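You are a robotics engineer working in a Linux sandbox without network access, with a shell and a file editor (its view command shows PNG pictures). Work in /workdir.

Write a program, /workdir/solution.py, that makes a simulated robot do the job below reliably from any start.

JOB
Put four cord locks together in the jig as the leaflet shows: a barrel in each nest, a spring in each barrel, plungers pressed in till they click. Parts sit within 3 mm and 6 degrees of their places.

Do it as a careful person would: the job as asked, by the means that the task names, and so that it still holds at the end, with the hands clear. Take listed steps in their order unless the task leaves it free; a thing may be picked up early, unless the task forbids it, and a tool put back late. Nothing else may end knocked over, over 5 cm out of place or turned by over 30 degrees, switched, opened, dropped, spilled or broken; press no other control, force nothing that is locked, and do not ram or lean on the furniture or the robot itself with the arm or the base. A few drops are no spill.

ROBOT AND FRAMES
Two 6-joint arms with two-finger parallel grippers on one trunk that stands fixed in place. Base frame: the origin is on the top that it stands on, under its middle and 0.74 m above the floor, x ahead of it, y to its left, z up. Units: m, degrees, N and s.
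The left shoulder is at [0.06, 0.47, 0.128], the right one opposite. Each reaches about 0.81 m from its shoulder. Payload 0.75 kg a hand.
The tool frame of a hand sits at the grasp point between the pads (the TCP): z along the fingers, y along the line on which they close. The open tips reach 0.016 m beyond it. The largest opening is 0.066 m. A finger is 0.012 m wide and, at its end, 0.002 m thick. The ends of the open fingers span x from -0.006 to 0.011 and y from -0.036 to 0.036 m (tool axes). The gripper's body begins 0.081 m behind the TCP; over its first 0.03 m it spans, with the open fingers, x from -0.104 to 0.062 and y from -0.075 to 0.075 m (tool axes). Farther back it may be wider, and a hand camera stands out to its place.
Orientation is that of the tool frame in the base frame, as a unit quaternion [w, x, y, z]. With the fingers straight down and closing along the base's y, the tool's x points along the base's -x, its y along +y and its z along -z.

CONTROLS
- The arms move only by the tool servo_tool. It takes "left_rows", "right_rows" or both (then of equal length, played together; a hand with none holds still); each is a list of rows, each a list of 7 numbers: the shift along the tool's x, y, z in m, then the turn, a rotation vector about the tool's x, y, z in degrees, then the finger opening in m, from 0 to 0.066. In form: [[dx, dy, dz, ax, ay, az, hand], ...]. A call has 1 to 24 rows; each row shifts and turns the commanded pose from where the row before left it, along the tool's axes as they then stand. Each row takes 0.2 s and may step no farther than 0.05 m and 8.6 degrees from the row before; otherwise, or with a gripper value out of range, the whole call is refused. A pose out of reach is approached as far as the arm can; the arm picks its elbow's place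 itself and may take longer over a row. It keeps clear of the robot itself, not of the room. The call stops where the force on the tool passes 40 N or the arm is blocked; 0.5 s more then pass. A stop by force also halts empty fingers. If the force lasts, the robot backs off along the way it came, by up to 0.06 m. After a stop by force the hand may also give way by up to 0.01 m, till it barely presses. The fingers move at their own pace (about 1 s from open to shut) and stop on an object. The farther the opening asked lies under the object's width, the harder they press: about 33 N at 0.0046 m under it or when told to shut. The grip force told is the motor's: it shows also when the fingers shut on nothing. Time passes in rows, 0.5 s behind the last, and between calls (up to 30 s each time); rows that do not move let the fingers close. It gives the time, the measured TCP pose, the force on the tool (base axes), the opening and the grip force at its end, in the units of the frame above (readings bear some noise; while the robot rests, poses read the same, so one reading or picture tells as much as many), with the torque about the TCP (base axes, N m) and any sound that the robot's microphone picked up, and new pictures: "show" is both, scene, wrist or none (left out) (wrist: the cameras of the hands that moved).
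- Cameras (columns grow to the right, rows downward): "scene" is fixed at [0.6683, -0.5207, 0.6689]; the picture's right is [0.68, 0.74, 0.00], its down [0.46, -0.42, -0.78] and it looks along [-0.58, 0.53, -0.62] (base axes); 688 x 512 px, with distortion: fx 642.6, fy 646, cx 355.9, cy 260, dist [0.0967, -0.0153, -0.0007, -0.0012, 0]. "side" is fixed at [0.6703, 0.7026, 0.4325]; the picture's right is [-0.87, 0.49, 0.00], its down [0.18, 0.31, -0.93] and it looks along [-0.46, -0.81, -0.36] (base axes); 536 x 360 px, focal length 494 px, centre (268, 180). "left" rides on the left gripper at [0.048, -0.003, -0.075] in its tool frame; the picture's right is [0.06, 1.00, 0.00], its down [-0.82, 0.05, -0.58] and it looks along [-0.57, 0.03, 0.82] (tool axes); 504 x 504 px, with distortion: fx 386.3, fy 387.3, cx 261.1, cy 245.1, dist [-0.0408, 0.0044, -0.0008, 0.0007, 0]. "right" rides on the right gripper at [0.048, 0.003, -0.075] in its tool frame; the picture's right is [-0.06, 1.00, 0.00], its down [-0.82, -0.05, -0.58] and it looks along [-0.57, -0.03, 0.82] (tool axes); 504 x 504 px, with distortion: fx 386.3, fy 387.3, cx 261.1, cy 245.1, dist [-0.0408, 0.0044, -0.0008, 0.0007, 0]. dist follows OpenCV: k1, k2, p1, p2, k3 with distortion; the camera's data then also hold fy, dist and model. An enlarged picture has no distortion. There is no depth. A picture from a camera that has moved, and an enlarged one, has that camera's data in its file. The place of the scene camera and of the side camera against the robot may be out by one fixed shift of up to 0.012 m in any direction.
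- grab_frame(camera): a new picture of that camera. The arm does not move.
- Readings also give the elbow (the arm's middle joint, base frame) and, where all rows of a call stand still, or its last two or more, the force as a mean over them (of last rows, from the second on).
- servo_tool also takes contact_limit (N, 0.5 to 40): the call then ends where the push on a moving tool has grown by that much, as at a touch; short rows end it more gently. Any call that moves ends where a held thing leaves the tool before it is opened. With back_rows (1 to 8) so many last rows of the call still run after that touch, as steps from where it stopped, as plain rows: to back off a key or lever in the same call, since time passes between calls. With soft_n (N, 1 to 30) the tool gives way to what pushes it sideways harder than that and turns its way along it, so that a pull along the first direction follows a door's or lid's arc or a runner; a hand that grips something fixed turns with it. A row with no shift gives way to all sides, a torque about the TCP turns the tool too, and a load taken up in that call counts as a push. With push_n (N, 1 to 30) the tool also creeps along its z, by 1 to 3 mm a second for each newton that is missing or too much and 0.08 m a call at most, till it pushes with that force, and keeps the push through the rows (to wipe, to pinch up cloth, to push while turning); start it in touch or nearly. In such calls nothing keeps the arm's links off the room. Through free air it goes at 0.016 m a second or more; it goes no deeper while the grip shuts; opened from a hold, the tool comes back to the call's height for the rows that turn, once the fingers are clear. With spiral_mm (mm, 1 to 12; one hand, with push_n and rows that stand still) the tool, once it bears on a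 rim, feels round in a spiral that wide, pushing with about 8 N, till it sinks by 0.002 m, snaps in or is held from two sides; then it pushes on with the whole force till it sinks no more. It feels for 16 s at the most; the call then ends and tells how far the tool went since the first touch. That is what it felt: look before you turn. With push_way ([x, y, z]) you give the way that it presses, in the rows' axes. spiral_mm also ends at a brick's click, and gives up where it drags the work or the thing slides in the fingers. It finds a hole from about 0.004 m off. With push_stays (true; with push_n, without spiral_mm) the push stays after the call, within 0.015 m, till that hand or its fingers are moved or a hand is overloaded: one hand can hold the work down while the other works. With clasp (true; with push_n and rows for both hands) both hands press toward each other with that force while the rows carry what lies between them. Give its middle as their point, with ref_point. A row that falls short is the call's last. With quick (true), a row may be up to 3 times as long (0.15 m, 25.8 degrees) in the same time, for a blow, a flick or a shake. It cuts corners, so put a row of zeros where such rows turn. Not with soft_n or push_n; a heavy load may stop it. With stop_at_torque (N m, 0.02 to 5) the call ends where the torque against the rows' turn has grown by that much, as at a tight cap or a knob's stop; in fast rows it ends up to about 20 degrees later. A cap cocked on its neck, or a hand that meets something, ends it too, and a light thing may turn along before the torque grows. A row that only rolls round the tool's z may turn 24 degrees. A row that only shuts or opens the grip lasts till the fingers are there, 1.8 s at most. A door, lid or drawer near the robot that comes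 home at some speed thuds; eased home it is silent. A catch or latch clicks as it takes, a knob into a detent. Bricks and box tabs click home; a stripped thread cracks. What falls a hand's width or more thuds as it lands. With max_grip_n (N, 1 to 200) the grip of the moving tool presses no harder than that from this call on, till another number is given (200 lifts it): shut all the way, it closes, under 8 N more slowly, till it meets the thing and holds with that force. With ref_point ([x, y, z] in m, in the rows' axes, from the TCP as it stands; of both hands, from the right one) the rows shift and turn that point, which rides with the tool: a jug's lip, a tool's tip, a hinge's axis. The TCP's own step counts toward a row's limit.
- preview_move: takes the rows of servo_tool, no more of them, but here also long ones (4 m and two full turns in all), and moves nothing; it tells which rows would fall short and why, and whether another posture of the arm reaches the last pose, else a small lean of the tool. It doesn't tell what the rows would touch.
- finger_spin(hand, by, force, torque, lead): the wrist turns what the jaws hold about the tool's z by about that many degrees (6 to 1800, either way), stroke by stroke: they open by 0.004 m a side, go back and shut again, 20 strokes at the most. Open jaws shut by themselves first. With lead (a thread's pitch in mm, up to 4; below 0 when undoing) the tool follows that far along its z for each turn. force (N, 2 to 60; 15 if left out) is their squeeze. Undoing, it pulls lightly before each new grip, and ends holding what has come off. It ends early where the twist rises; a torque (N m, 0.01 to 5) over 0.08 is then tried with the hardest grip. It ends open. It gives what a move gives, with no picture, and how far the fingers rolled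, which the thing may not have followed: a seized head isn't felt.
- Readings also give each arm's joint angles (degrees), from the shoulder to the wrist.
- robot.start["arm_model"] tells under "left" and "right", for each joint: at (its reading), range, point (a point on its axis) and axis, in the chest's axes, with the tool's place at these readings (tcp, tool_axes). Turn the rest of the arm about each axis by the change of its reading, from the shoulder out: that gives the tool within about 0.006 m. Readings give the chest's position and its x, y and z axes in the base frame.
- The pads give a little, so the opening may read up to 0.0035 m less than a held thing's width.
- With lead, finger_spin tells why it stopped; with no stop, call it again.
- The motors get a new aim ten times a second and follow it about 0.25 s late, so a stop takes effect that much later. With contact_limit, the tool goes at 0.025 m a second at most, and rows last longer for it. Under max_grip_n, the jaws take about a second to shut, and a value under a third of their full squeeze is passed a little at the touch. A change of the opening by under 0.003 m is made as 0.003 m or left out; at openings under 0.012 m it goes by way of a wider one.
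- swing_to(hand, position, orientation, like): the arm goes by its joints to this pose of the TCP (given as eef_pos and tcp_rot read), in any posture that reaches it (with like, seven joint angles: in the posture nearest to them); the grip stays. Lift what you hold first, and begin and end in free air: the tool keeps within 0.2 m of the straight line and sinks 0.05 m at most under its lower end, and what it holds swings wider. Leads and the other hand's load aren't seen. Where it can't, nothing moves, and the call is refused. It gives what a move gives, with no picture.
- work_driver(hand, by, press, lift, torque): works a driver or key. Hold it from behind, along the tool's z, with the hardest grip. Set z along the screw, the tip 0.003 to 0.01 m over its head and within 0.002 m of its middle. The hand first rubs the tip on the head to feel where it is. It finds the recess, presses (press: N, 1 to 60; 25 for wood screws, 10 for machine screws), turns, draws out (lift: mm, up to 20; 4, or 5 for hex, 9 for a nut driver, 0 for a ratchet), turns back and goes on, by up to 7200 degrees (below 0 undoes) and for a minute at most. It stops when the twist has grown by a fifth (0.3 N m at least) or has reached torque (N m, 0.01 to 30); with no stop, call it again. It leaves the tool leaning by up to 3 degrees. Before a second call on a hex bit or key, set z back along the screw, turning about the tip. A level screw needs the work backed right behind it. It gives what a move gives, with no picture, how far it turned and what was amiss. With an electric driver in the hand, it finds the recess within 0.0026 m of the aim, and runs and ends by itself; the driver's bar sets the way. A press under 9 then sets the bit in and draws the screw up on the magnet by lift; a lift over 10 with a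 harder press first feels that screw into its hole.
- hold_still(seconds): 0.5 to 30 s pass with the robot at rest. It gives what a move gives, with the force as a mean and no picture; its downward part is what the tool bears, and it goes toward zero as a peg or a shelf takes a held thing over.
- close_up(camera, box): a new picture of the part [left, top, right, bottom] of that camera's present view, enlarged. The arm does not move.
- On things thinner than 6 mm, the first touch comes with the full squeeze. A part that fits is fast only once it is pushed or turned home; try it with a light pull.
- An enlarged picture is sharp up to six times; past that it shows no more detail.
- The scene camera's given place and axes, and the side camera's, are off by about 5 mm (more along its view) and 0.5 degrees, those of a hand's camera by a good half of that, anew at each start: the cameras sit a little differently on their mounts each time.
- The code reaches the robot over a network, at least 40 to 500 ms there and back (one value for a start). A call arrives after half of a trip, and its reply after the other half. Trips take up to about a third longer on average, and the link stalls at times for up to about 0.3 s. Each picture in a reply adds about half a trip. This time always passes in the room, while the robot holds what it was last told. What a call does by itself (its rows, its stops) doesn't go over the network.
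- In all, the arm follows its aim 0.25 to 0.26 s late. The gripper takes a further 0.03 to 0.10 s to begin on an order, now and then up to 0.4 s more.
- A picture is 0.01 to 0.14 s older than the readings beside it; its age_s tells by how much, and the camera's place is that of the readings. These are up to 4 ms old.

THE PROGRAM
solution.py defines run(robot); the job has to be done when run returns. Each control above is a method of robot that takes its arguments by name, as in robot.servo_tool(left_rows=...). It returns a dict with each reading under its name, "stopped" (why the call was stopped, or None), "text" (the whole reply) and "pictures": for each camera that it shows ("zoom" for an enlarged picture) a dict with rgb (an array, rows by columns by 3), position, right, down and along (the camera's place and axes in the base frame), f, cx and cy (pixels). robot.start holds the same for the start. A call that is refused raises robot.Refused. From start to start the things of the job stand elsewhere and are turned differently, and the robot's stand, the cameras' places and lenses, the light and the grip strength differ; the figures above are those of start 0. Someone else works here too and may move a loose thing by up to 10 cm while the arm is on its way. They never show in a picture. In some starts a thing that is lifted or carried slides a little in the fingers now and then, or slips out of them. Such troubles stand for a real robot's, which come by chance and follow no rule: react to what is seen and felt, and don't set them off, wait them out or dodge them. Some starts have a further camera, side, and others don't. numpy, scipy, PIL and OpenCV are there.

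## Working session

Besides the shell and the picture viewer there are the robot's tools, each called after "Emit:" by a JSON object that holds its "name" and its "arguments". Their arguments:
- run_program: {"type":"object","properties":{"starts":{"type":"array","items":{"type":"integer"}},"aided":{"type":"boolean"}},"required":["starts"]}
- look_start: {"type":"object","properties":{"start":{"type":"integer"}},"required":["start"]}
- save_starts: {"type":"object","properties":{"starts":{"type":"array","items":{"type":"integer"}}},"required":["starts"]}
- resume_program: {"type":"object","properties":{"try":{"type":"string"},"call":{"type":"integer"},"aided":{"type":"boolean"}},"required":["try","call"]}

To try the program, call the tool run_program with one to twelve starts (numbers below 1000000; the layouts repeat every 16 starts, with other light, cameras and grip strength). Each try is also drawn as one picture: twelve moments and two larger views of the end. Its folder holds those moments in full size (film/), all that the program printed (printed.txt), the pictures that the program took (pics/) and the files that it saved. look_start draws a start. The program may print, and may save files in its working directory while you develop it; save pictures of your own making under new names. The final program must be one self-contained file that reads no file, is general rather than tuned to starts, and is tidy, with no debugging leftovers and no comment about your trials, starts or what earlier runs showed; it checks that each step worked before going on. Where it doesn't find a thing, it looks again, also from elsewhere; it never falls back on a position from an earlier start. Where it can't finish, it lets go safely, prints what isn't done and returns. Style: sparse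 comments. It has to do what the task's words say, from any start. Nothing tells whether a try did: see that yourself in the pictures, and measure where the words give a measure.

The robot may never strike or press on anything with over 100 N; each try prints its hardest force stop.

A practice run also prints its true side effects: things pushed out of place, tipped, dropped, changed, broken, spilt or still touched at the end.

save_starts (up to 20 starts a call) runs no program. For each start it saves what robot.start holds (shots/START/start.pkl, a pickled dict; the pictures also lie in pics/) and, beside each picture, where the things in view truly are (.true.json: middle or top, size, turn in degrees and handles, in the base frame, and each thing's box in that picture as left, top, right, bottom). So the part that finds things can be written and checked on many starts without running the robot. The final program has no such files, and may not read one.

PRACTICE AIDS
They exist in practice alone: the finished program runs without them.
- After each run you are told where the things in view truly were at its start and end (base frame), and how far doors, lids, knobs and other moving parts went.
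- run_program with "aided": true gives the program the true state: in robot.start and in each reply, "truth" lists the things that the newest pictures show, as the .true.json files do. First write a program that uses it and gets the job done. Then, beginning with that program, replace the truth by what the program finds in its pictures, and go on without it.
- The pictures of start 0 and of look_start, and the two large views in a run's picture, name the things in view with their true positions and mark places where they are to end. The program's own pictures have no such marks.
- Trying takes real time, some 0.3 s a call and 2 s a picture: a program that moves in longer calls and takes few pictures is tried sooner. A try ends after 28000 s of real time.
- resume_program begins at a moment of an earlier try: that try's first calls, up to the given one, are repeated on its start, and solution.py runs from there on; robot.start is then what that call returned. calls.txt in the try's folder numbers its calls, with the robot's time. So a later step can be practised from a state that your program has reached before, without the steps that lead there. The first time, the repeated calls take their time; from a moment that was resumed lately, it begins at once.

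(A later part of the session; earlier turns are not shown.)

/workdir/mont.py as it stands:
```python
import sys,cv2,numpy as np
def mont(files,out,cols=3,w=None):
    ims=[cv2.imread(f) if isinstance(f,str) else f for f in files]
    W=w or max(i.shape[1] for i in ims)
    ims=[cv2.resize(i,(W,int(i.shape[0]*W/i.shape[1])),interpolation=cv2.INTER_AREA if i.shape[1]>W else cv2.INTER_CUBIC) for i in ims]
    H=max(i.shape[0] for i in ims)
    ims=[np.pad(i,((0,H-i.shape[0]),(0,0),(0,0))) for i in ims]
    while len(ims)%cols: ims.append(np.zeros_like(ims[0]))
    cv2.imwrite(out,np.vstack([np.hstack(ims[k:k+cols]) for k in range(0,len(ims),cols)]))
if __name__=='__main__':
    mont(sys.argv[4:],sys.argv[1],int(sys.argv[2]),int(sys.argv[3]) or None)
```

```bash
cd /workdir && cat src/i_work.py
```

```text
# ---------------------------------------------------------------- planning

@functools.cache
def grasps(kind, standing):
    """Ways to hold a part: the tool's pose in the part's frame, the held spot, the gap and the gap a quarter turn on."""
    tilts = np.array([0, 8, 16, 24, 32, 40, 46, 52, 70, 90, 110, 128, 134, 140, 160, 180]) * DEG
    options = []
    for heading, tilt in itertools.product(np.arange(0, 360, 15 if kind.round else 90) * DEG, np.unique([tilts, -tilts])):
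        half, height = (kind.head, kind.hold) if abs(tilt) < 100 * DEG else (kind.foot, kind.height - kind.hold)
        R = about('z', heading) @ DOWN @ about('y', tilt)
        widths = 2 * (half[::-1] if abs(np.cos(heading)) > 0.5 else half)
        options.append((pose(UP * height - R @ (PAD if standing else PAD + 2 * MM * UP), R), UP * height, *widths))
    return [np.array(column) for column in zip(*options)]


def withdrawn(tools, distance):
    return shifted(tools, -tools[..., :3, 2] * distance)


class Plan:
    """How to take a part: the arm, and one of the part's grasps."""

    def __init__(self, cost, arm=None, part=None, grasp=None, spot=None, width=None, other=None):
        self.cost, self.arm, self.part = cost, arm, part
        self.grasp, self.spot, self.width, self.other = grasp, spot, width, other


class Planner(Bench):
    """Weighs the ways to take a part, to put it in and to set it down for a better grip."""
    HOVER, SLACK, DETOUR = 50 * MM, 12 * MM, 8

    def effort(self, arm, tools, width, skip, load=None):
        """What it costs to work at each tool pose; endless where there is no room. On the table the hand comes
        along its fingers and leaves with the load's corners; at a nest it comes from straight above."""
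        cost = np.full(len(tools), np.inf)
        some = (tilt_of(tools) < (35 if load is None else 56) * DEG) & (np.abs(tools[:, 2, 1]) < 0.15)
        if not some.any():
            return cost
        tools, hand, posts, room, elbow = tools[some], hand_points(width + self.SLACK), self.posts(skip), [], []
        for lift in (0, 0.015, 0.03, self.HOVER):
            qs = arm.joints(shifted(tools, UP * lift) if load is None else withdrawn(tools, lift))
            points = hand if load is None or not lift else \
                np.concatenate([np.broadcast_to(hand, (len(qs), *hand.shape)), load[some]], axis=1)
            room.append(self.room.clearance(arm, qs, points, posts))
            elbow.append(qs[:, 2])
        room, stretch = np.min(room, axis=0), np.maximum(60 * DEG - np.min(elbow, axis=0), 0)
        cost[some] = np.where(room > 0, 6 * np.clip(1 - room / (6 * MM), 0, 1) ** 2, np.inf) \
            + (tilt_of(tools) / (18 * DEG)) ** 2 + (stretch / (10 * DEG)) ** 2
        return cost

    @staticmethod
    def corners(kind, holds):
        points = carried(holds, kind.corners)
        return np.concatenate([points, np.full((*points.shape[:2], 1), MM)], axis=2)

    def to_nest(self, arm, kind, tools, width, number):
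        """Turns of the part about the nest's axis, and for each the cost of putting it in with each grasp."""
        nest = self.calibration.jig() @ NESTS[number]
        spins = [upright(0, 0, 0, yaw) for yaw in np.arange(0, 360, 90 if kind.round else 180) * DEG]
        costs = []
        for spin in spins:
            at = shifted(nest @ spin, UP * kind.release) @ tools
            across, hidden = 1 - (at[:, :3, 1] @ nest[:3, 0]) ** 2, np.maximum(at[:, 2, 0], 0)
            costs.append(self.effort(arm, at, width, number) + 1.5 * across + 4 * hidden)
        return spins, np.array(costs)

    def plan(self, part, number, arms, haste=1 / 30):
        best, options = Plan(np.inf), grasps(part.kind, part.standing)
        for arm, width in itertools.product(arms, np.unique(options[2])):
            cost = np.full(len(options[0]), np.inf)
            some = np.flatnonzero(options[2] == width)
            held = options[0][some]
            cost[some] = self.effort(arm, part.T @ held, width, part, self.corners(part.kind, np.linalg.inv(held)))
            some = np.flatnonzero(cost < best.cost)
            if len(some):
                held = options[0][some]
                detour = self.DETOUR * (1 + np.digitize(tilt_of(held) / DEG, (60, 100, 150)) * 2)
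                cost[some] += np.minimum(self.to_nest(arm, part.kind, held, width, number)[1].min(0), detour) \
                    + haste * np.abs((arm.joints(part.T @ held) - arm.q) / arm.PACE).max(1)
                if cost.min() < best.cost:
                    best = Plan(cost.min(), arm, part, *(column[cost.argmin()] for column in options))
        return best

    def resting_place(self, arm, number):
        """The pose on the open table in which the held part is best left to be taken anew."""
        kind, spots = arm.load, self.room.cells[::4, ::4].reshape(-1, 3)
        free = np.min([-self.room.depth(spots)] + [norm(spots[:, :2] - post[:2]) - post[2]
                                                   for post in self.room.TRUNK + self.posts()], axis=0)
        awkward = ((norm(spots[:, :2] - arm.chain.shoulder[:2]) - 0.37) / 0.06) ** 2 \
            + (np.maximum(0.09 - free, 0) / 0.02) ** 2 + norm(spots - arm.tool()[:3, 3]) / 0.15
        spots = spots[np.argsort(np.where(free > 0.035, awkward, np.inf))[:min(np.sum(free > 0.035), 40):4]]
        options = []
        for rest, spin in itertools.product(kind.rests if len(spots) else [], (0, 90, 180, 270)):
            if kind.round or spin % 180 == 0:
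                squared = upright(0, 0, 0, spin * DEG - kind.round * yaw_of(inv(arm.hold) @ pose(rotation=DOWN)))
                places = np.array([upright(x, y, 0, yaw * DEG) @ rest @ squared
                                   for x, y, _ in spots for yaw in range(0, 360, 30)])
                costs = self.effort(arm, places @ inv(arm.hold), arm.width, None,
                                    self.corners(kind, np.broadcast_to(arm.hold, places.shape)))
                options += [(costs[k], places[k]) for k in np.argsort(costs)[:12:3] if costs[k] < np.inf]
        totals = [cost + self.plan(Part(kind, T, 0), number, self.arms).cost for cost, T in options]
        if min(totals, default=np.inf) == np.inf:
            raise Trouble('no room to set the %s down' % kind.name)
        return options[np.argmin(totals)][1]


# ---------------------------------------------------------------- the job

class Job(Planner):
    SQUEEZE = 1.25 * MM

    def __init__(self, robot):
        super().__init__(robot)
        self.dropped, self.last_seen, self.misses = False, None, 0

    def use(self, arm):
        for other in self.arms:
            if other is not arm and not other.parked:
                self.park(other)
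        arm.parked = False

    # ------------------------------------------------------------ taking

    def approach(self, plan, number):
        """Hovers over the part until a close look agrees with the plan."""
        arm, kind = plan.arm, plan.part.kind
        self.use(arm)
        for _ in range(4):
            old = plan.part
            if abs(arm.grip - plan.width - self.SLACK) > MM:
                arm.set_fingers(plan.width + self.SLACK)
            self.go(arm, arm.joints(withdrawn(old.T @ plan.grasp, self.HOVER)))
            near = [part for part in self.see_parts(arm, self.look(arm), self.dropped)
                    if part.kind is kind and norm(part.middle - old.middle) < 0.025]
            if not near:
                self.parts = [part for part in self.parts if part is not old]
                self.forget(old.middle)
                raise Trouble('the %s is not where it was seen' % kind.name)
            plan = self.plan(min(near, key=lambda part: norm(part.middle - old.middle)), number, [arm], haste=1 / 4)
            if not plan.arm:
                raise Trouble('no room to take the %s' % kind.name)
            gap = twist(inv(withdrawn(plan.part.T @ plan.grasp, self.HOVER)) @ arm.tool())
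            if norm(gap[:3]) < 15 * MM and norm(gap[3:]) < 20 * DEG:
                return plan
        raise Trouble('the hand did not get over the %s' % kind.name)

    def pick(self, plan):
        arm, part, kind = plan.arm, plan.part, plan.part.kind
        tool = part.T @ plan.grasp
        if abs(arm.grip - plan.width - self.SLACK) > MM:
            arm.set_fingers(plan.width + self.SLACK)
        arm.way_out = withdrawn(tool, self.HOVER)
        arm.line(withdrawn(tool, 33 * MM))
        if arm.lower(tool, -tool[:3, 2], step=4 * MM) > 2 * MM:
            raise Trouble('the fingers did not get down round the %s' % kind.name)
        arm.relax()
        hold = inv(arm.tool()) @ part.T
        arm.set_fingers(0)
        note('grip', kind.name, arm.name, arm.opening, plan.width, tilt_of(tool) / DEG, twist(hold @ plan.grasp) / spread_of(1, 1))
        width = min(plan.width, plan.other, key=lambda width: abs(width - self.SQUEEZE - arm.opening))
        if abs(width - self.SQUEEZE - arm.opening) > 1.6 * MM:
            arm.set_fingers(plan.width + self.SLACK)
            self.dropped = True
            raise Trouble('the grip missed the %s' % kind.name)
        self.parts = [other for other in self.parts if other is not part]
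        # The fingers square the part up; their gap tells whether it was seen a quarter turn off.
        planned = inv(plan.grasp) @ upright(0, 0, 0, 0 if width == plan.width else np.pi / 2)
        arm.load, arm.width, self.misses = kind, width, 0
        arm.hold = shifted(planned, (apply(hold, plan.spot) - apply(planned, plan.spot)) * (1, 0, 1))
        arm.back_out()

    def see_load(self, arm, view):
        """Finds how the part sits between the fingers: as last known, unless it has clearly slid."""
        if arm.opening < arm.width - 4 * MM:
            raise Trouble('the %s has left the hand' % arm.load.name)
        pad = inv(arm.mount) @ pose(PAD)
        group = [(arm.load.shape, pose(-PAD) @ arm.hold)]
        kept = Fit(view, group, pad, spread_of((1.5, 0.7, 1), (0.7, 0.8, 0.7)))
        slid = [search(view, group, [pad @ pose((0, 0, slide * MM), about('y', tilt * DEG)) for slide in (-2, 2, 6)],
                       spread_of((4, 0.7, 4), (1, 12 if tilt else 1, 1)), radius=30, keep=2, prior=pad)
                for tilt in range(-24, 25, 6)]

        def worth(fit):
            moved = twist(inv(pad) @ fit.T)
            return fit.evidence() + 0.3 * (fit is kept) - 0.2 * norm(moved[:3]) / MM - 0.1 * abs(moved[4]) / DEG

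        fit = max([kept, *filter(None, slid)], key=worth)
        note('   load', kept.support, fit.support, twist(inv(pad) @ fit.T) / spread_of(1, 1))
        if fit.support < 0.4:
            raise Trouble('the %s is not seen in the hand' % arm.load.name)
        arm.hold = arm.mount @ fit.T @ group[0][1]

    def let_go(self, arm):
        arm.relax()
        arm.load = None
        arm.set_fingers(arm.width + self.SLACK)

    def set_down(self, arm, number):
        kind, place = arm.load, self.resting_place(arm, number)
        note('set down', kind.name, place[:3, 3] / MM, lean_of(place) / DEG)
        self.go(arm, arm.joints(withdrawn(place @ inv(arm.hold), self.HOVER)))
        view = self.look(arm)
        try:
            self.see_load(arm, view)
        except Trouble:
            self.dropped = True
        self.see_parts(arm, view)
        if any(norm(part.middle[:2] - place[:2, 3]) < 0.04 for part in self.parts):
            raise Trouble('the place for the %s is taken' % kind.name)
        tool = place @ inv(arm.hold)
        arm.way_out = withdrawn(tool, self.HOVER)
        arm.line(shifted(tool, UP * 14 * MM))
        arm.lower(shifted(tool, UP * -5 * MM), touch=11 * MM, step=2 * MM, give=3 * MM)
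        self.parts.append(Part(kind, shifted(arm.tool() @ arm.hold, UP * (tool - arm.tool())[2, 3]), 0.2))
        self.let_go(arm)
        arm.back_out()

    # ------------------------------------------------------------ putting in

    def see_nest(self, arm, view, number):
        fit = self.see_jig(arm, view)
        if not fit:
            raise Trouble('the jig is not seen')
        return view.pose @ fit.T @ NESTS[number]

    def insert(self, arm, number, spin):
        """Lowers the held part into its place and lets it go; a plunger is pressed on until it clicks."""
        kind, nest, clicks = arm.load, self.calibration.jig() @ NESTS[number], arm.clicks

        def at(height):
            return shifted(nest @ spin, UP * height) @ inv(arm.hold)

        self.go(arm, arm.joints(at(kind.rim + 18 * MM)))
        for _ in range(3):
            view = self.look(arm)
            self.see_load(arm, view)
            nest = self.see_nest(arm, view, number)
            gap = twist(inv(at(kind.rim + 16 * MM)) @ arm.tool())
            if norm(gap[3:]) > 12 * DEG:
                raise Trouble('the %s has turned in the hand' % kind.name)
            arm.line(at(kind.rim + 11 * MM))
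            if norm(gap[:3]) < 8 * MM and norm(gap[3:]) < 4 * DEG:
                break
        arm.way_out = at(kind.rim + 18 * MM)
        height = kind.release + arm.lower(at(kind.release), touch=kind.rim - kind.release + MM)
        note('insert', kind.name, arm.name, number, height / MM, tilt_of(arm.tool()) / DEG, arm.q[2] / DEG)
        if height > kind.rim - 3.5 * MM:
            raise Trouble('the %s did not go in' % kind.name)
        if kind is PLUNGER and arm.clicks == clicks:
            arm.lower(at(kind.seat - 10 * MM), touch=1, step=3 * MM, give=45 * MM)
            note('pressed', arm.clicks - clicks)
        self.filled[number].append(kind)
        self.let_go(arm)
        arm.back_out()

    def press(self, arm, number):
        """Presses a plunger with the shut fingertips."""
        tip = pose((3.6 * MM, 0, 15.5 * MM))
        options = np.array([pose(UP * PLUNGER.height, about('z', heading * DEG) @ DOWN @ about('y', tilt * DEG)) @ inv(tip)
                            for heading in (0, 90) for tilt in (0, 10, -10, 20, -20)])
        spins, costs = self.to_nest(arm, PLUNGER, options, 0, number)
        spin, option = np.unravel_index(costs.argmin(), costs.shape)
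        nest, tool = self.calibration.jig() @ NESTS[number], spins[spin] @ options[option]
        arm.set_fingers(0)
        self.go(arm, arm.joints(shifted(nest @ tool, UP * (PLUNGER.seat + 30 * MM))))
        tool = shifted(self.see_nest(arm, self.look(arm), number) @ tool, UP * PLUNGER.seat)
        arm.way_out = shifted(tool, UP * 30 * MM)
        arm.line(shifted(tool, UP * 18 * MM))
        arm.lower(shifted(tool, UP * -10 * MM), touch=18 * MM, step=3 * MM, give=45 * MM)
        arm.relax()
        arm.back_out()

    def seated(self, arm, number):
        """Whether a look from above shows the last part in its place."""
        kind = self.filled[number][-1]
        nest, heading = self.calibration.jig() @ NESTS[number], yaw_of(arm.tool() @ pose(rotation=DOWN))
        for turned, distance in ((0, 0.13), (90, 0.15), (40, 0.17)):
            if turned or kind is SPRING:
                self.go(arm, self.vantage(arm, apply(nest, UP * 0.02), distance,
                                          heading + np.array([turned, -turned]) * DEG, -0.5))
            view = self.look(arm)
            fit = self.see_jig(arm, view)
            if fit:
                at = fit.T @ NESTS[number]
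                around = [(NEST, at)] + [(other.shape, at @ pose(UP * other.seat)) for other in self.filled[number]
                                         if other is not kind and other is not SPRING]
                fit = Fit(view, [(kind.shape, np.eye(4))], at @ pose(UP * kind.seat), spread_of(1, 1), around)
                note('   seated', kind.name, fit.support, fit.count, twist(inv(at @ pose(UP * kind.seat)) @ fit.T) / spread_of(1, 1))
                if fit.support > 0.45:
                    return True
        return False

    # ------------------------------------------------------------ the whole

    def forget(self, spot):
        """A part is missed here, so the table round it needs another look."""
        self.last_seen = spot[:2]
        self.room.looks[norm(self.room.cells[..., :2] - spot[:2]) < 0.25] = 0

    def hunt(self, kind, attempt):
        """Looks for parts of a kind, first round the spot where one went missing."""
        if self.last_seen is not None and attempt % 4 < 3:
            places = [(self.arms[int(self.last_seen[1] < 0)], self.last_seen, 0.1 + 0.03 * attempt)]
        else:
            places = [(arm, (0.13, 0.2 * arm.side), 0.35) for arm in self.arms]
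        for arm, centre, width in places:
            self.use(arm)
            self.survey(arm, centre, width, self.dropped or attempt > 3)

    def recover(self):
        for arm in self.arms:
            if arm.load and not arm.parked:
                arm.set_fingers(0)
                if arm.opening < arm.width - 4 * MM:
                    note('lost', arm.load.name)
                    arm.load, self.dropped = None, True
                    self.forget(arm.tool()[:3, 3])
            arm.back_out()
            if arm.astray:
                arm.swing(arm.q)

    def step(self, kind, number, attempt):
        """One go at a nest: takes a part unless one is held, and puts it in or sets it down to take it better."""
        if not any(arm.load for arm in self.arms):
            plans = [self.plan(part, number, self.arms) for part in self.parts if part.kind is kind]
            note('fill', kind.name, number, np.array([plan.cost for plan in plans]))
            plan = min(plans + [Plan(np.inf)], key=lambda plan: plan.cost)
            if not plan.arm:
                return self.hunt(kind, attempt)
            self.pick(self.approach(plan, number))
        arm = next(arm for arm in self.arms if arm.load)
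        spins, costs = self.to_nest(arm, kind, inv(arm.hold)[None], arm.width, number)
        self.misses += 1
        if self.misses > 3 or costs.min() > self.DETOUR + 1 + attempt:
            return self.set_down(arm, number)
        self.insert(arm, number, spins[costs.argmin()])

    def confirm(self, kind, number, clicks):
        arm = next(arm for arm in self.arms if not arm.parked)
        if not self.seated(arm, number):
            self.dropped = True
            self.forget(arm.tool()[:3, 3])
            for attempt in range(4):
                self.hunt(kind, attempt)
            if sum(part.kind is kind for part in self.parts) > sum(kind not in kinds for kinds in self.filled):
                self.filled[number].pop()
                raise Trouble('the %s has not stayed in' % kind.name)
            self.use(arm)
        for _ in range(2):
            if kind is PLUNGER and sum(arm.clicks for arm in self.arms) == clicks:
                self.press(arm, number)

    def fill(self, kind, number):
        clicks, failed = sum(arm.clicks for arm in self.arms), False
        for attempt in range(24):
            try:
                if failed:
                    self.recover()
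                if kind not in self.filled[number]:
                    self.step(kind, number, attempt)
                if kind in self.filled[number]:
                    return self.confirm(kind, number, clicks)
                failed = False
            except Trouble as trouble:
                note('TROUBLE', trouble)
                failed = True
        raise Trouble('no %s could be put into nest %d' % (kind.name, number + 1))

    def work(self):
        for arm in self.arms:
            self.wake(arm)
        for arm in self.arms:
            self.use(arm)
            self.calibrate(arm)
            for _ in range(4):
                self.survey(arm, (0.13, 0.2 * arm.side), 0.25)
        for kind in (BARREL, SPRING, PLUNGER):
            supply = np.mean([part.middle for part in self.parts if part.kind is kind] or [UP], axis=0)
            for number in np.argsort([-norm((self.calibration.jig() @ nest)[:3, 3] - supply) for nest in NESTS]):
                self.fill(kind, int(number))
        for arm in self.arms:
            self.park(arm)


def note(*words):
    with open('notes.txt', 'a') as file, np.printoptions(precision=2, suppress=True):
        print(*[round(float(w), 4) if isinstance(w, float) else w for w in words], file=file)


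def run(robot):
    Job(robot).work()
```

```bash
cd /workdir && cat tmp/ev1.py tmp/ev2.py && cat build.sh rec.py && ./build.sh && ls runs
```

```text
from rp import *
import lib as m,sys
D=pickle.load(open('tmp/views.pkl','rb'))[int(sys.argv[1])::2]
R=[];miss=[]
t0=time.time()
for i,d in enumerate(D):
    v=m.View(d['pic']); v.blind=d['blind']; v.pose=d['final']
    T=[(t['name'].split()[-1],np.array(t['centre']),t['yaw']) for t in d['truth'] if t['name'].split()[-1] in('barrel','spring','plunger')]
    got=set(); taken=np.zeros_like(v.blind)
    for n in m.NESTS: taken|=m.silhouette(v,m.NEST,m.inv(v.pose)@d['jig']@n)
    for p in m.find_parts(v,taken):
        j=int(np.argmin([m.norm(p.middle[:2]-t[1][:2]) for t in T])); e=m.norm(p.middle[:2]-T[j][1][:2])
        lab=T[j][0] if e<0.012 else ('near' if e<0.025 else 'none')
        if lab==p.kind.name: got.add(j)
        R.append(dict(run=d['run'],n=d['n'],kind=p.kind.name,lab=lab,sup=p.support,st=p.standing,e=e,dist=p.distance,T=m.inv(v.pose)@p.T,mid=p.middle))
    for j,t in enumerate(T):
        p=m.apply(m.inv(v.pose),[t[1]]); px=v.project(p)
        if j not in got and p[0,2]>0 and v.sees(px,25)[0] and m.norm(p)[0]<0.43: miss.append((d['run'],d['n'],t[0],px[0].round(),round(float(m.norm(p)[0]),2)))
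print(time.time()-t0,len(D),len(R)); pickle.dump((R,miss),open(f'tmp/ev{sys.argv[1]}.pkl','wb'))
from rp import *
import collections, lib as m
R=[];M=[]
for i in (0,1):
    r,ms=pickle.load(open(f'tmp/ev{i}.pkl','rb')); R+=r; M+=ms
print(collections.Counter(x[2] for x in M)); print(sorted(collections.Counter((x['kind'],x['lab'],bool(x['st'])) for x in R).items()))
D={(d['run'],d['n']):d for d in pickle.load(open('tmp/views.pkl','rb'))}
ims=[]
for x in R:
    if x['kind']!=x['lab'] or not x['st']:
        v=m.View(D[x['run'],x['n']]['pic']); k=getattr(m,x['kind'].upper())
        ims.append(cv2.resize(draw(m,v,[([(k.shape,np.eye(4))],x['T'])],3,'auto',''),(150,150))); cv2.putText(ims[-1],'%s %.2f %.2f'%(x['kind'][:3],x['sup'],x['dist']),(2,12),0,0.45,(0,255,255))
print(len(ims)); mont(ims[:60],'tmp/o.png',10,150)
#!/bin/bash
# ./build.sh        -> dev solution.py (with recorder and dev.py extras) and lib.py ; ./build.sh final -> clean solution.py
cat src/[a-z]_*.py > lib.py
if [ "$1" = final ]; then cp lib.py solution.py; else cat lib.py $1 rec.py > solution.py; fi
python3 -m py_compile solution.py && wc -l lib.py


# ---------------------------------------------------------------- dev recorder (not in the final file)
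import pickle, traceback
_run = run
class _Rec:
    def __init__(s, robot):
        s._r = robot; s.Refused = robot.Refused; s.start = robot.start; s.log = [('start', {}, s._strip(robot.start))]
    def _strip(s, r):
        r = dict(r); r['pictures'] = {k: {a: (cv2.imencode('.png', np.asarray(b))[1] if a == 'rgb' else b) for a, b in p.items()} for k, p in r.get('pictures', {}).items()}
        return r
    def __getattr__(s, name):
        def call(**k):
            try: r = getattr(s._r, name)(**k)
            except s.Refused as e:
                s.log.append((name, k, str(e))); raise
            s.log.append((name, k, s._strip(r))); return r
        return call
def run(robot):
    r = _Rec(robot)
    try: _run(r)
    except Exception: print(traceback.format_exc()[-1500:])
    finally: pickle.dump(r.log, open('log.pkl', 'wb'))
1498 lib.py
002_start2
003_start3
004_start2
004_start3
005_start2
005_start3
006_start3
007_start11
007_start2
008_start0
008_start1
008_start10
008_start12
008_start13
008_start5
008_start6
008_start8
009_start0
009_start3
010_start0
011_start0
011_start1
011_start11
011_start14
011_start2
011_start5
012_start5
013_start1
013_start9
```

Emit:
{"name": "run_program", "arguments": {"starts": [0,1,2,4,5,11], "aided": true}}

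```text
start 0: the program ran to its end; ended at 23 s after 16 calls; force stops 0; side effects: none; picture: runs/014_start0/film.png
truly, at the start (base frame, m): cord lock barrel middle [0.288, -0.237, 0.016], turned 109.0 degrees; steel spring middle [-0.015, -0.148, 0.008], turned 99.0 degrees; cord lock barrel middle [0.276, -0.179, 0.016], turned 135.0 degrees; steel spring middle [0.188, -0.098, 0.008], turned 99.0 degrees; cord lock barrel middle [0.136, -0.252, 0.016], turned 48.0 degrees; steel spring middle [0.043, -0.157, 0.008], turned 91.0 degrees; cord lock barrel middle [0.24, -0.125, 0.016], turned 111.0 degrees; steel spring middle [0.095, -0.213, 0.008], turned 61.0 degrees; cord lock plunger middle [0.238, 0.206, 0.014], turned 92.0 degrees; cord lock plunger middle [0.041, 0.203, 0.014], turned 71.0 degrees; cord lock plunger middle [0.183, 0.211, 0.014], turned 86.0 degrees; cord lock plunger middle [0.157, 0.299, 0.014], turned 94.0 degrees
truly, at the end (base frame, m): cord lock barrel middle [0.288, -0.237, 0.016], turned 109.0 degrees; steel spring middle [-0.015, -0.148, 0.008], turned 99.0 degrees; cord lock barrel middle [0.276, -0.179, 0.016], turned 135.0 degrees; steel spring middle [0.188, -0.098, 0.008], turned 99.0 degrees; cord lock barrel middle [0.136, -0.252, 0.016], turned 48.0 degrees; steel spring middle [0.043, -0.157, 0.008], turned 91.0 degrees; cord lock barrel middle [0.24, -0.125, 0.016], turned 111.0 degrees; steel spring middle [0.095, -0.213, 0.008], turned 61.0 degrees; cord lock plunger middle [0.238, 0.206, 0.014], turned 92.0 degrees; cord lock plunger middle [0.041, 0.203, 0.014], turned 71.0 degrees; cord lock plunger middle [0.183, 0.211, 0.014], turned 86.0 degrees; cord lock plunger middle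 [0.157, 0.299, 0.014], turned 94.0 degrees; leaflet middle [-0.168, -0.028, 0.133], turned 87.0 degrees
Traceback (most recent call last):
  File "solution.py", line 1519, in run
    try: _run(r)
         ~~~~^^^
  File "solution.py", line 1498, in run
    Job(robot).work()
    ~~~~~~~~~~~~~~~^^
  File "solution.py", line 1481, in work
    self.calibrate(arm)
    ~~~~~~~~~~~~~~^^^^^
  File "solution.py", line 1072, in calibrate
    self.go(arm, self.vantage(arm, apply(jig, (along, 0, 0)), distance, across))
                 ~~~~~~~~~~~~^^^^^^^^^^^^^^^^^^^^^^^^^^^^^^^^^^^^^^^^^^^^^^^^^^
  File "solution.py", line 991, in vantage
    raise Trouble('no clear place to look from')
<run_path>.Trouble: no clear place to look from

start 1: the program ran to its end; ended at 695 s after 375 calls; force stops 0; side effects: none; picture: runs/014_start1/film.png
truly, at the start (base frame, m): cord lock barrel middle [-0.001, 0.338, 0.016], turned -119.0 degrees; cord lock barrel middle [-0.018, 0.244, 0.016], turned -91.0 degrees; steel spring middle [0.253, 0.102, 0.008], turned -75.0 degrees; cord lock barrel middle [0.031, 0.188, 0.016], turned -95.0 degrees; steel spring middle [0.208, 0.333, 0.008], turned -79.0 degrees; cord lock barrel middle [0.086, 0.277, 0.016], turned -112.0 degrees; steel spring middle [0.264, 0.177, 0.008], turned -97.0 degrees; cord lock plunger middle [-0.002, -0.17, 0.014], turned -114.0 degrees; cord lock plunger middle [0.178, -0.098, 0.014], turned -92.0 degrees; cord lock plunger middle [0.276, -0.145, 0.014], turned -88.0 degrees; cord lock plunger middle [0.041, -0.09, 0.014], turned -58.0 degrees; shock cord reel middle [0.5, -0.43, 0.043], turned 30.0 degrees; shock cord reel middle [0.52, -0.31, 0.043], turned 154.0 degrees;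 leaflet middle [0.447, 0.153, 0.133], turned -79.0 degrees
truly, at the end (base frame, m): cord lock barrel middle [0.124, 0.068, 0.026], turned -90.0 degrees; cord lock barrel middle [0.124, 0.012, 0.026], turned 90.0 degrees; steel spring middle [0.253, 0.102, 0.008], turned -75.0 degrees; cord lock barrel middle [0.124, -0.044, 0.026], turned 90.0 degrees; steel spring middle [0.208, 0.333, 0.008], turned -79.0 degrees; cord lock barrel middle [0.034, 0.299, 0.016], turned -110.0 degrees; steel spring middle [0.264, 0.177, 0.008], turned -97.0 degrees; cord lock plunger middle [-0.002, -0.17, 0.014], turned -114.0 degrees; cord lock plunger middle [0.178, -0.098, 0.014], turned -92.0 degrees; cord lock plunger middle [0.276, -0.145, 0.014], turned -88.0 degrees; cord lock plunger middle [0.041, -0.09, 0.014], turned -58.0 degrees; leaflet middle [0.447, 0.153, 0.133], turned -79.0 degrees
Traceback (most recent call last):
  File "solution.py", line 1519, in run
    try: _run(r)
         ~~~~^^^
  File "solution.py", line 1498, in run
    Job(robot).work()
    ~~~~~~~~~~~~~~~^^
  File "solution.py", line 1487, in work
    self.fill(kind, int(number))
    ~~~~~~~~~^^^^^^^^^^^^^^^^^^^
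  File "solution.py", line 1474, in fill
    raise Trouble('no %s could be put into nest %d' % (kind.name, number + 1))
<run_path>.Trouble: no barrel could be put into nest 4

start 2: the program ran to its end; ended at 1089 s after 735 calls; force stops 0; side effects: none; picture: runs/014_start2/film.png
truly, at the start (base frame, m): cord lock barrel middle [-0.006, 0.318, 0.016], turned -109.0 degrees; steel spring middle [0.101, 0.315, 0.008], turned -78.0 degrees; cord lock barrel middle [-0.028, 0.149, 0.016], turned -60.0 degrees; steel spring middle [0.053, 0.137, 0.008], turned -58.0 degrees; cord lock barrel middle [0.043, 0.29, 0.016], turned -78.0 degrees; steel spring middle [0.195, 0.199, 0.008], turned -68.0 degrees; cord lock barrel middle [0.057, 0.23, 0.016], turned -106.0 degrees; steel spring middle [0.207, 0.294, 0.008], turned -87.0 degrees; cord lock plunger middle [-0.043, -0.066, 0.014], turned -126.0 degrees; cord lock plunger middle [0.05, -0.129, 0.014], turned -91.0 degrees; cord lock plunger middle [0.237, -0.164, 0.014], turned -71.0 degrees; cord lock plunger middle [0.163, -0.184, 0.014], turned -82.0 degrees; shock cord reel middle [0.5, -0.43, 0.043], turned 30.0 degrees; shock cord reel middle [0.52, -0.31, 0.043], turned 154.0 degrees; leaflet middle [0.389, 0.012, 0.133], turned -86.0 degrees
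truly, at the end (base frame, m): cord lock barrel middle [0.124, 0.068, 0.026], turned 90.0 degrees; cord lock barrel middle [0.124, -0.044, 0.026], turned -90.0 degrees; cord lock barrel middle [0.124, 0.124, 0.026], turned 90.0 degrees; cord lock barrel middle [0.124, 0.012, 0.026], turned -90.0 degrees; cord lock plunger middle [-0.043, -0.066, 0.014], turned -126.0 degrees; cord lock plunger middle [0.124, 0.068, 0.043], turned -91.0 degrees; cord lock plunger middle [0.124, 0.012, 0.043], turned -91.0 degrees; cord lock plunger middle [0.124, 0.124, 0.043], turned 89.0 degrees
Traceback (most recent call last):
  File "solution.py", line 1519, in run
    try: _run(r)
         ~~~~^^^
  File "solution.py", line 1498, in run
    Job(robot).work()
    ~~~~~~~~~~~~~~~^^
  File "solution.py", line 1487, in work
    self.fill(kind, int(number))
    ~~~~~~~~~^^^^^^^^^^^^^^^^^^^
  File "solution.py", line 1474, in fill
    raise Trouble('no %s could be put into nest %d' % (kind.name, number + 1))
<run_path>.Trouble: no plunger could be put into nest 1

start 4: the program ran to its end; ended at 679 s after 372 calls; force stops 0; side effects: none; picture: runs/014_start4/film.png
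truly, at the start (base frame, m): cord lock barrel middle [0.04, 0.293, 0.016], turned -113.0 degrees; steel spring middle [0.024, 0.22, 0.008], turned -68.0 degrees; cord lock barrel middle [0.028, 0.159, 0.016], turned -64.0 degrees; steel spring middle [0.093, 0.269, 0.008], turned -64.0 degrees; cord lock barrel middle [0.087, 0.344, 0.016], turned -69.0 degrees; cord lock barrel middle [0.099, 0.221, 0.016], turned -58.0 degrees; steel spring middle [0.191, 0.096, 0.008], turned -99.0 degrees; cord lock plunger middle [0.203, -0.051, 0.014], turned -124.0 degrees; cord lock plunger middle [0.046, -0.153, 0.014], turned -121.0 degrees; cord lock plunger middle [0.161, -0.149, 0.014], turned -122.0 degrees; cord lock plunger middle [0.032, -0.254, 0.014], turned -109.0 degrees; shock cord reel middle [0.5, -0.43, 0.043], turned 30.0 degrees; shock cord reel middle [0.52, -0.31, 0.043], turned 154.0 degrees; leaflet middle [0.417, 0.158, 0.133], turned -104.0 degrees
truly, at the end (base frame, m): cord lock barrel middle [0.124, 0.068, 0.026], turned -90.0 degrees; steel spring middle [0.024, 0.22, 0.008], turned -68.0 degrees; cord lock barrel middle [0.124, -0.044, 0.026], turned 90.0 degrees; steel spring middle [0.093, 0.269, 0.008], turned -64.0 degrees; cord lock barrel middle [0.087, 0.344, 0.016], turned -69.0 degrees; steel spring middle [0.192, 0.183, 0.008], turned -89.0 degrees; cord lock barrel middle [0.124, 0.012, 0.026], turned -90.0 degrees; steel spring middle [0.191, 0.096, 0.008], turned -99.0 degrees; cord lock plunger middle [0.203, -0.051, 0.014], turned -124.0 degrees; cord lock plunger middle [0.046, -0.153, 0.014], turned -121.0 degrees; cord lock plunger middle [0.161, -0.149, 0.014], turned -122.0 degrees; cord lock plunger middle [0.032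, -0.254, 0.014], turned -109.0 degrees; leaflet middle [0.417, 0.158, 0.133], turned -104.0 degrees
Traceback (most recent call last):
  File "solution.py", line 1519, in run
    try: _run(r)
         ~~~~^^^
  File "solution.py", line 1498, in run
    Job(robot).work()
    ~~~~~~~~~~~~~~~^^
  File "solution.py", line 1487, in work
    self.fill(kind, int(number))
    ~~~~~~~~~^^^^^^^^^^^^^^^^^^^
  File "solution.py", line 1474, in fill
    raise Trouble('no %s could be put into nest %d' % (kind.name, number + 1))
<run_path>.Trouble: no barrel could be put into nest 4

start 5: the program ran to its end; ended at 17 s after 13 calls; force stops 0; side effects: none; picture: runs/014_start5/film.png
truly, at the start (base frame, m): cord lock barrel middle [0.14, 0.339, 0.016], turned -92.0 degrees; steel spring middle [0.039, 0.234, 0.008], turned -116.0 degrees; cord lock barrel middle [0.016, 0.165, 0.016], turned -106.0 degrees; cord lock barrel middle [-0.005, 0.29, 0.016], turned -74.0 degrees; steel spring middle [0.152, 0.266, 0.008], turned -122.0 degrees; cord lock barrel middle [0.108, 0.24, 0.016], turned -87.0 degrees; steel spring middle [0.12, 0.295, 0.008], turned -111.0 degrees; cord lock plunger middle [0.028, -0.147, 0.014], turned -101.0 degrees; cord lock plunger middle [0.097, -0.197, 0.014], turned -110.0 degrees; cord lock plunger middle [0.089, -0.144, 0.014], turned -69.0 degrees; cord lock plunger middle [0.118, -0.241, 0.014], turned -51.0 degrees; shock cord reel middle [0.5, -0.43, 0.043], turned 30.0 degrees; shock cord reel middle [0.52, -0.31, 0.043], turned 154.0 degrees; leaflet middle [0.328, -0.008, 0.133], turned -92.0 degrees
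truly, at the end (base frame, m): cord lock barrel middle [0.14, 0.339, 0.016], turned -92.0 degrees; steel spring middle [0.039, 0.234, 0.008], turned -116.0 degrees; cord lock barrel middle [0.016, 0.165, 0.016], turned -106.0 degrees; steel spring middle [0.033, 0.116, 0.008], turned -61.0 degrees; cord lock barrel middle [-0.005, 0.29, 0.016], turned -74.0 degrees; steel spring middle [0.152, 0.266, 0.008], turned -122.0 degrees; cord lock barrel middle [0.108, 0.24, 0.016], turned -87.0 degrees; steel spring middle [0.12, 0.295, 0.008], turned -111.0 degrees; cord lock plunger middle [0.028, -0.147, 0.014], turned -101.0 degrees; cord lock plunger middle [0.097, -0.197, 0.014], turned -110.0 degrees; cord lock plunger middle [0.089, -0.144, 0.014], turned -69.0 degrees; cord lock plunger middle [0.118, -0.241, 0.014], turned -51.0 degrees; leaflet middle [0.328, -0.008, 0.133], turned -92.0 degrees; shock cord reel middle [0.5, -0.43, 0.043], turned 30.0 degrees; shock cord reel middle [0.52, -0.31, 0.043], turned 154.0 degrees
Traceback (most recent call last):
  File "solution.py", line 1519, in run
    try: _run(r)
         ~~~~^^^
  File "solution.py", line 1498, in run
    Job(robot).work()
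    ~~~~~~~~~~~~~~~^^
  File "solution.py", line 1481, in work
    self.calibrate(arm)
    ~~~~~~~~~~~~~~^^^^^
  File "solution.py", line 1072, in calibrate
    self.go(arm, self.vantage(arm, apply(jig, (along, 0, 0)), distance, across))
                 ~~~~~~~~~~~~^^^^^^^^^^^^^^^^^^^^^^^^^^^^^^^^^^^^^^^^^^^^^^^^^^
  File "solution.py", line 991, in vantage
    raise Trouble('no clear place to look from')
<run_path>.Trouble: no clear place to look from

start 11: the program ran to its end; ended at 25 s after 16 calls; force stops 0; side effects: none; picture: runs/014_start11/film.png
truly, at the start (base frame, m): cord lock barrel middle [0.268, -0.228, 0.016], turned 61.0 degrees; steel spring middle [0.065, -0.149, 0.008], turned 65.0 degrees; cord lock barrel middle [0.21, -0.094, 0.016], turned 120.0 degrees; steel spring middle [0.07, -0.191, 0.008], turned 64.0 degrees; cord lock barrel middle [0.147, -0.271, 0.016], turned 87.0 degrees; steel spring middle [-0.01, -0.144, 0.008], turned 66.0 degrees; cord lock barrel middle [0.045, -0.099, 0.016], turned 97.0 degrees; steel spring middle [-0.026, -0.071, 0.008], turned 107.0 degrees; cord lock plunger middle [0.061, 0.232, 0.014], turned 70.0 degrees; cord lock plunger middle [0.227, 0.159, 0.014], turned 117.0 degrees; cord lock plunger middle [-0.004, 0.131, 0.014], turned 71.0 degrees; cord lock plunger middle [0.226, 0.264, 0.014], turned 100.0 degrees
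truly, at the end (base frame, m): cord lock barrel middle [0.268, -0.228, 0.016], turned 61.0 degrees; steel spring middle [0.065, -0.149, 0.008], turned 65.0 degrees; cord lock barrel middle [0.21, -0.094, 0.016], turned 120.0 degrees; steel spring middle [0.07, -0.191, 0.008], turned 64.0 degrees; cord lock barrel middle [0.147, -0.271, 0.016], turned 87.0 degrees; steel spring middle [-0.01, -0.144, 0.008], turned 66.0 degrees; cord lock barrel middle [0.045, -0.099, 0.016], turned 97.0 degrees; steel spring middle [-0.026, -0.071, 0.008], turned 107.0 degrees; cord lock plunger middle [0.061, 0.232, 0.014], turned 70.0 degrees; cord lock plunger middle [0.227, 0.159, 0.014], turned 117.0 degrees; cord lock plunger middle [-0.004, 0.131, 0.014], turned 71.0 degrees; cord lock plunger middle [0.226, 0.264, 0.014], turned 100.0 degrees; leaflet middle [-0.21, -0.06, 0.133], turned 83.0 degrees
Traceback (most recent call last):
  File "solution.py", line 1519, in run
    try: _run(r)
         ~~~~^^^
  File "solution.py", line 1498, in run
    Job(robot).work()
    ~~~~~~~~~~~~~~~^^
  File "solution.py", line 1481, in work
    self.calibrate(arm)
    ~~~~~~~~~~~~~~^^^^^
  File "solution.py", line 1072, in calibrate
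    self.go(arm, self.vantage(arm, apply(jig, (along, 0, 0)), distance, across))
                 ~~~~~~~~~~~~^^^^^^^^^^^^^^^^^^^^^^^^^^^^^^^^^^^^^^^^^^^^^^^^^^
  File "solution.py", line 991, in vantage
    raise Trouble('no clear place to look from')
<run_path>.Trouble: no clear place to look from
```

```bash
cd /workdir && cat runs/014_start1/notes.txt | grep -v lower | cut -c1-170 | head -70; echo ----; cat runs/014_start4/notes.txt | grep -v lower | cut -c1-170 | tail -32
```

```text
fill barrel 0 [ 3.78  2.73  1.31 10.72]
grip barrel left 0.0229 0.024 0.1474 [-0.87  0.24 -0.01  0.25 -0.11 -0.12]
   load 0.8773 0.8773 [-0.72 -0.01  0.13  0.32 -0.23 -0.07]
insert barrel left 0 1.1988 0.2528 57.8341
   seated barrel 0.8338 163 [ 0.02 -0.31  0.01 -0.49  0.12 -0.08]
fill barrel 1 [4.23 2.35 7.22]
grip barrel left 0.0202 0.021 7.6022 [-0.15  0.13 -0.26  0.14 -0.24 -0.13]
   load 0.7543 0.801 [ 0.51 -0.03 -0.74  0.62 -0.78 -0.35]
insert barrel left 1 0.4463 6.9108 82.7833
   seated barrel 0.79 154 [ 0.37  0.04  0.33  0.   -0.3  -0.15]
fill barrel 2 [3.9  7.01]
TROUBLE the barrel is not where it was seen
fill barrel 2 [ 7.79 45.53]
grip barrel left 0.0202 0.021 23.852 [ 0.91 -1.43 -0.83  0.19  0.18  0.11]
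   load 0.8928 0.8928 [ 0.03  0.04 -1.65 -0.02  0.04 -0.  ]
insert barrel left 2 0.3109 24.0051 67.8554
   seated barrel 0.7237 137 [ 0.01  0.05  0.7  -0.02  0.02 -0.09]
fill barrel 3 []
fill barrel 3 []
fill barrel 3 []
fill barrel 3 []
fill barrel 3 []
fill barrel 3 []
fill barrel 3 []
fill barrel 3 []
fill barrel 3 []
fill barrel 3 []
fill barrel 3 []
fill barrel 3 []
fill barrel 3 []
fill barrel 3 []
fill barrel 3 []
fill barrel 3 []
fill barrel 3 []
fill barrel 3 []
fill barrel 3 []
fill barrel 3 []
fill barrel 3 []
fill barrel 3 []
fill barrel 3 []
fill barrel 3 []
----
fill barrel 3 [17.45]
TROUBLE the barrel is not where it was seen
fill barrel 3 []
fill barrel 3 [17.04]
TROUBLE the barrel is not where it was seen
fill barrel 3 []
fill barrel 3 []
fill barrel 3 []
fill barrel 3 [14.61]
TROUBLE the barrel is not where it was seen
fill barrel 3 []
fill barrel 3 [17.08]
TROUBLE the barrel is not where it was seen
fill barrel 3 []
fill barrel 3 [16.52]
TROUBLE the barrel is not where it was seen
fill barrel 3 []
fill barrel 3 [16.01]
TROUBLE the barrel is not where it was seen
fill barrel 3 []
fill barrel 3 [16.34]
TROUBLE the barrel is not where it was seen
fill barrel 3 []
fill barrel 3 [17.03]
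TROUBLE the barrel is not where it was seen
fill barrel 3 []
fill barrel 3 [17.13]
TROUBLE the barrel is not where it was seen
fill barrel 3 []
fill barrel 3 [16.86]
TROUBLE the barrel is not where it was seen
fill barrel 3 []
```

```bash
cd /workdir && cat runs/014_start2/notes.txt | grep -v lower | cut -c1-170; cat rp.py tmp/map.py
```

```text
fill barrel 0 [ 1.38  3.89  3.22 10.65]
grip barrel left 0.0231 0.024 0.7088 [ 1.1  -0.52 -1.64 -0.08  0.18 -0.14]
   load 0.8441 0.8441 [-0.36  0.03  0.28 -0.02  0.22  0.  ]
insert barrel left 0 -0.5427 0.5978 57.6108
   seated barrel 0.8276 168 [-0.12  0.44  0.15  0.65  0.18 -0.02]
fill barrel 1 [ 4.23 10.27  0.88]
grip barrel left 0.0231 0.024 7.966 [ 0.02 -0.65  0.27 -0.15 -0.08 -0.16]
   load 0.8917 0.8917 [-0.49  0.04 -2.47  0.03 -0.26 -0.11]
insert barrel left 1 -0.1731 7.6536 75.1251
   seated barrel 0.8474 160 [-0.03  0.12 -0.13  0.34  0.12 -0.01]
fill barrel 2 [ 7.06 45.57]
grip barrel left 0.0202 0.021 23.5982 [-0.29 -0.36  0.47  0.3   0.05 -0.2 ]
   load 0.8311 0.8311 [-0.83  0.03 -0.67 -0.01  0.03  0.02]
insert barrel left 2 -0.014 24.1229 113.3921
   seated barrel 0.7794 130 [ 0.15  0.04 -1.32 -0.04  0.18 -0.41]
fill barrel 3 [4.65]
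grip barrel left 0.0202 0.021 16.1521 [-0.11 -0.82  0.5  -0.08  0.12 -0.04]
   load 0.7951 0.7951 [1.25 0.18 0.18 0.01 0.29 0.29]
insert barrel left 3 1.1335 15.9961 117.1293
   seated barrel 0.7344 146 [ 0.03 -0.15 -0.03 -0.11 -0.1  -0.24]
fill spring 0 [1.42 0.95 0.91 4.95]
grip spring left 0.0111 0.0126 8.0019 [-1.14 -0.64 -0.06 -0.11 -0.22  0.01]
   load 0.759 0.759 [-0.48 -0.22 -0.25 -0.01 -0.36  0.  ]
insert spring left 0 23.833 7.7806 60.2835
   seated spring 0.823 42 [-0.31 -0.05 -0.21  0.04 -0.08 -0.  ]
fill spring 1 [0.91 0.44 5.31]
grip spring left 0.0111 0.0126 0.1144 [-0.3  -1.04 -0.95 -0.29 -0.    0.  ]
   load 0.848 0.848 [-0.66  0.11  0.05  0.   -0.4   0.  ]
insert spring left 1 24.2585 0.1627 75.2685
   seated spring 0.8321 44 [ 0.39  0.01 -0.53  0.09  0.1   0.  ]
fill spring 2 [5.37 0.76]
grip spring left 0.0113 0.0126 8.2254 [-0.2  -0.52  0.21 -0.19 -0.1  -0.09]
   load 0.5113 0.6996 [ 0.06  0.08 -2.77  0.17 -0.65 -0.03]
insert spring left 2 24.8601 7.0381 90.0855
   seated spring 0.618 44 [-0.06  0.12 -0.09 -0.06  0.01 -0.  ]
fill spring 3 [4.59]
grip spring left 0.0111 0.0126 23.9546 [ 0.58 -0.34 -0.45  0.25 -0.01  0.07]
   load 0.731 0.731 [-0.35  0.02  0.1  -0.01  0.01  0.  ]
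insert spring left 3 24.2199 23.8434 113.4169
   seated spring 0.8031 42 [ 0.57  0.31 -0.34 -0.1   0.12  0.  ]
fill plunger 3 [5.99 6.37  inf 7.97]
TROUBLE the plunger is not where it was seen
fill plunger 3 [ inf 7.64 6.59]
grip plunger right 0.0166 0.018 24.9226 [ 0.24  0.41 -0.82 -0.19  0.2   0.16]
   load 0.7163 0.7163 [-0.12  0.01 -0.32 -0.31  0.6   0.44]
insert plunger right 3 22.1536 24.539 59.0868
pressed 1
   seated plunger 0.6778 129 [-0.18 -0.09  0.28 -0.25 -0.1  -0.24]
fill plunger 2 [ inf 3.27 3.27]
grip plunger right 0.0166 0.018 8.455 [-0.63  0.24 -0.25  0.04 -0.08 -0.13]
   load 0.7307 0.7307 [-0.23 -0.07 -0.91 -0.18 -0.15  0.36]
insert plunger right 2 21.7708 8.2035 57.0223
pressed 1
   seated plunger 0.6607 131 [ 0.02  0.05  0.52 -0.05 -0.39 -0.21]
fill plunger 1 [ inf 0.34]
grip plunger right 0.0166 0.018 0.5143 [-1.11  0.55  0.28 -0.04 -0.4   0.12]
   load 0.6434 0.6434 [ 0.35 -0.03 -1.08 -0.2  -0.09  0.28]
insert plunger right 1 21.2179 0.663 65.0583
pressed 1
   seated plunger 0.7221 128 [-0.14  0.05  0.08 -0.08  0.2  -0.07]
fill plunger 0 [inf]
fill plunger 0 [inf]
fill plunger 0 [inf]
fill plunger 0 [inf]
fill plunger 0 [inf]
fill plunger 0 [inf]
fill plunger 0 [inf]
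fill plunger 0 [inf]
fill plunger 0 [inf]
fill plunger 0 [inf]
fill plunger 0 [inf]
fill plunger 0 [inf]
fill plunger 0 [inf]
fill plunger 0 [inf]
fill plunger 0 [inf]
fill plunger 0 [inf]
fill plunger 0 [inf]
fill plunger 0 [inf]
fill plunger 0 [inf]
fill plunger 0 [inf]
fill plunger 0 [inf]
fill plunger 0 [inf]
fill plunger 0 [inf]
fill plunger 0 [inf]
"""replay: ns,robot=load(run[,src]); then hook and ns['run'](robot)"""
import pickle,cv2,numpy as np,sys,glob,types,time
from mont import mont
np.set_printoptions(precision=2,suppress=True,linewidth=220)
class Refused(Exception): pass
class End(BaseException): pass
def unpack(r):
    r=dict(r); r['pictures']={k:{a:(cv2.imdecode(b,1) if a=='rgb' else b) for a,b in p.items()} for k,p in r.get('pictures',{}).items()}; return r
def folder(run): return sorted(glob.glob(f'/workdir/runs/{run}*'),key=len)[0]
def getlog(run): return pickle.load(open(folder(run)+'/log.pkl','rb'))
class Replay:
    Refused=Refused
    def __init__(s,log,strict=True): s.log=log; s.n=0; s.start=unpack(log[0][2]); s.last=s.start; s.strict=strict; s.truth=things(s.start)
    def __getattr__(s,name):
        def call(**k):
            s.n+=1
            if s.n>=len(s.log): raise End('log ends')
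            n,kk,r=s.log[s.n]
            if n!=name: raise End(f'diverged at {s.n}: {name} vs {n}')
            if isinstance(r,str): raise Refused(r)
            s.last=unpack(r); return s.last
        return call
def things(r):
    t=r.get('truth',[]); return t['things'] if isinstance(t,dict) else t
def load(run,src=None):
    text=open(src or folder(run)+'/solution.py').read().split('# ---------------------------------------------------------------- dev recorder')[0]
    m=types.ModuleType('sol'); exec(compile(text,src or folder(run)+'/solution.py','exec'),m.__dict__)
    return m,Replay(getlog(run))
def hook(owner,name,after=None,before=None):
    f=getattr(owner,name)
    def g(*a,**k):
        if before: before(*a,**k)
        r=f(*a,**k)
        if after: after(r,*a,**k)
        return r
    setattr(owner,name,g)
def play(m,robot):
    try: m.run(robot)
    except (End,m.Trouble) as e: print("END",e)
def draw(m,view,items,scale=1,box=None,label='',gamma=0.8):
    im=cv2.resize((255*(view.rgb[...,::-1]/255.)**gamma).astype(np.uint8),None,fx=scale,fy=scale,interpolation=cv2.INTER_CUBIC)
    allp=[]
    for it in items:
        o=m.Outline(view,it[0],it[1],it[2] if len(it)>2 else (),spacing=3)
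        px=o.pixels(it[1]); allp.append(px)
        for u,v in (px+0.5)*scale-0.5: cv2.circle(im,(int(u*16),int(v*16)),10,it[3] if len(it)>3 else (0,0,255),-1,cv2.LINE_AA,4)
    if box=='auto':
        p=np.concatenate(allp); c=(p.min(0)+p.max(0))/2; h=(p.max(0)-p.min(0)).max()/2+15
        box=[max(0,c[0]-h),max(0,c[1]-h),c[0]+h,c[1]+h]
    if box is not None: im=im[int(box[1]*scale):int(box[3]*scale),int(box[0]*scale):int(box[2]*scale)].copy()
    for k,l in enumerate(str(label).split('\n')):
        cv2.putText(im,l,(5,18+18*k),0,0.55,(0,0,0),3);cv2.putText(im,l,(5,18+18*k),0,0.55,(0,255,255),1)
    return im
def scatter(x,y,bad,title='',size=420):
    im=np.full((size,size,3),255,np.uint8); x,y=np.array(x,float),np.array(y,float)
    u=30+(x-x.min())/np.ptp(x)*(size-45); v=size-25-(y-y.min())/np.ptp(y)*(size-50)
    for a,b,c in zip(u,v,bad): cv2.circle(im,(int(a),int(b)),2,(0,0,255) if c else (0,160,0),-1)
    cv2.putText(im,'%s x %.0f..%.0f y %.0f..%.0f'%(title,x.min(),x.max(),y.min(),y.max()),(5,14),0,0.45,(0,0,0)); return im
from rp import *
import sys
ims=[]
for spec in sys.argv[1:]:
    run,upto=spec.split(':'); upto=int(upto)
    m,robot=load(run); m.note=lambda *a:None
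    robot.log=robot.log[:upto]
    jobs=[]; hook(m.Job,'__init__',after=lambda r,s,*a:jobs.append(s))
    play(m,robot); room=jobs[0].room
    pickle.dump((room.bare,room.looks),open(f'tmp/room_{run}_{upto}.pkl','wb'))
    im=np.where(room.bare[...,None],(60,160,60),(40,40,40)).astype(np.uint8); S=3
    im=cv2.resize(im,None,fx=S,fy=S,interpolation=cv2.INTER_NEAREST)
    def px(p): return (int((p[1]+0.6)/room.CELL*S),int((p[0]+0.3)/room.CELL*S))
    seen={}
    for nm,k,r in robot.log:
        if not isinstance(r,str):
            for t in things(r): seen.setdefault(t['name'] if t['name']=='leaflet' else (t['name'],tuple(t['centre'])),t)
    for t in seen.values():
        T=m.upright(*t['centre'][:2],0,t.get('yaw',0)*m.DEG); h=np.array(t['size'])/2
        c=m.apply(T,[(h[0]*a,h[1]*b,0) for a,b in ((1,1),(-1,1),(-1,-1),(1,-1))])
        cv2.polylines(im,[np.array([px(p) for p in c])],True,(0,0,255),1)
    for a in jobs[0].arms: cv2.circle(im,px(a.tool()[:3,3]),5,(255,255,0),2)
    cv2.putText(im,spec,(5,15),0,0.5,(0,255,255)); ims.append(im)
cv2.imwrite('tmp/o.png',np.vstack([np.hstack(ims[i:i+2]) for i in range(0,len(ims),2)]))
```

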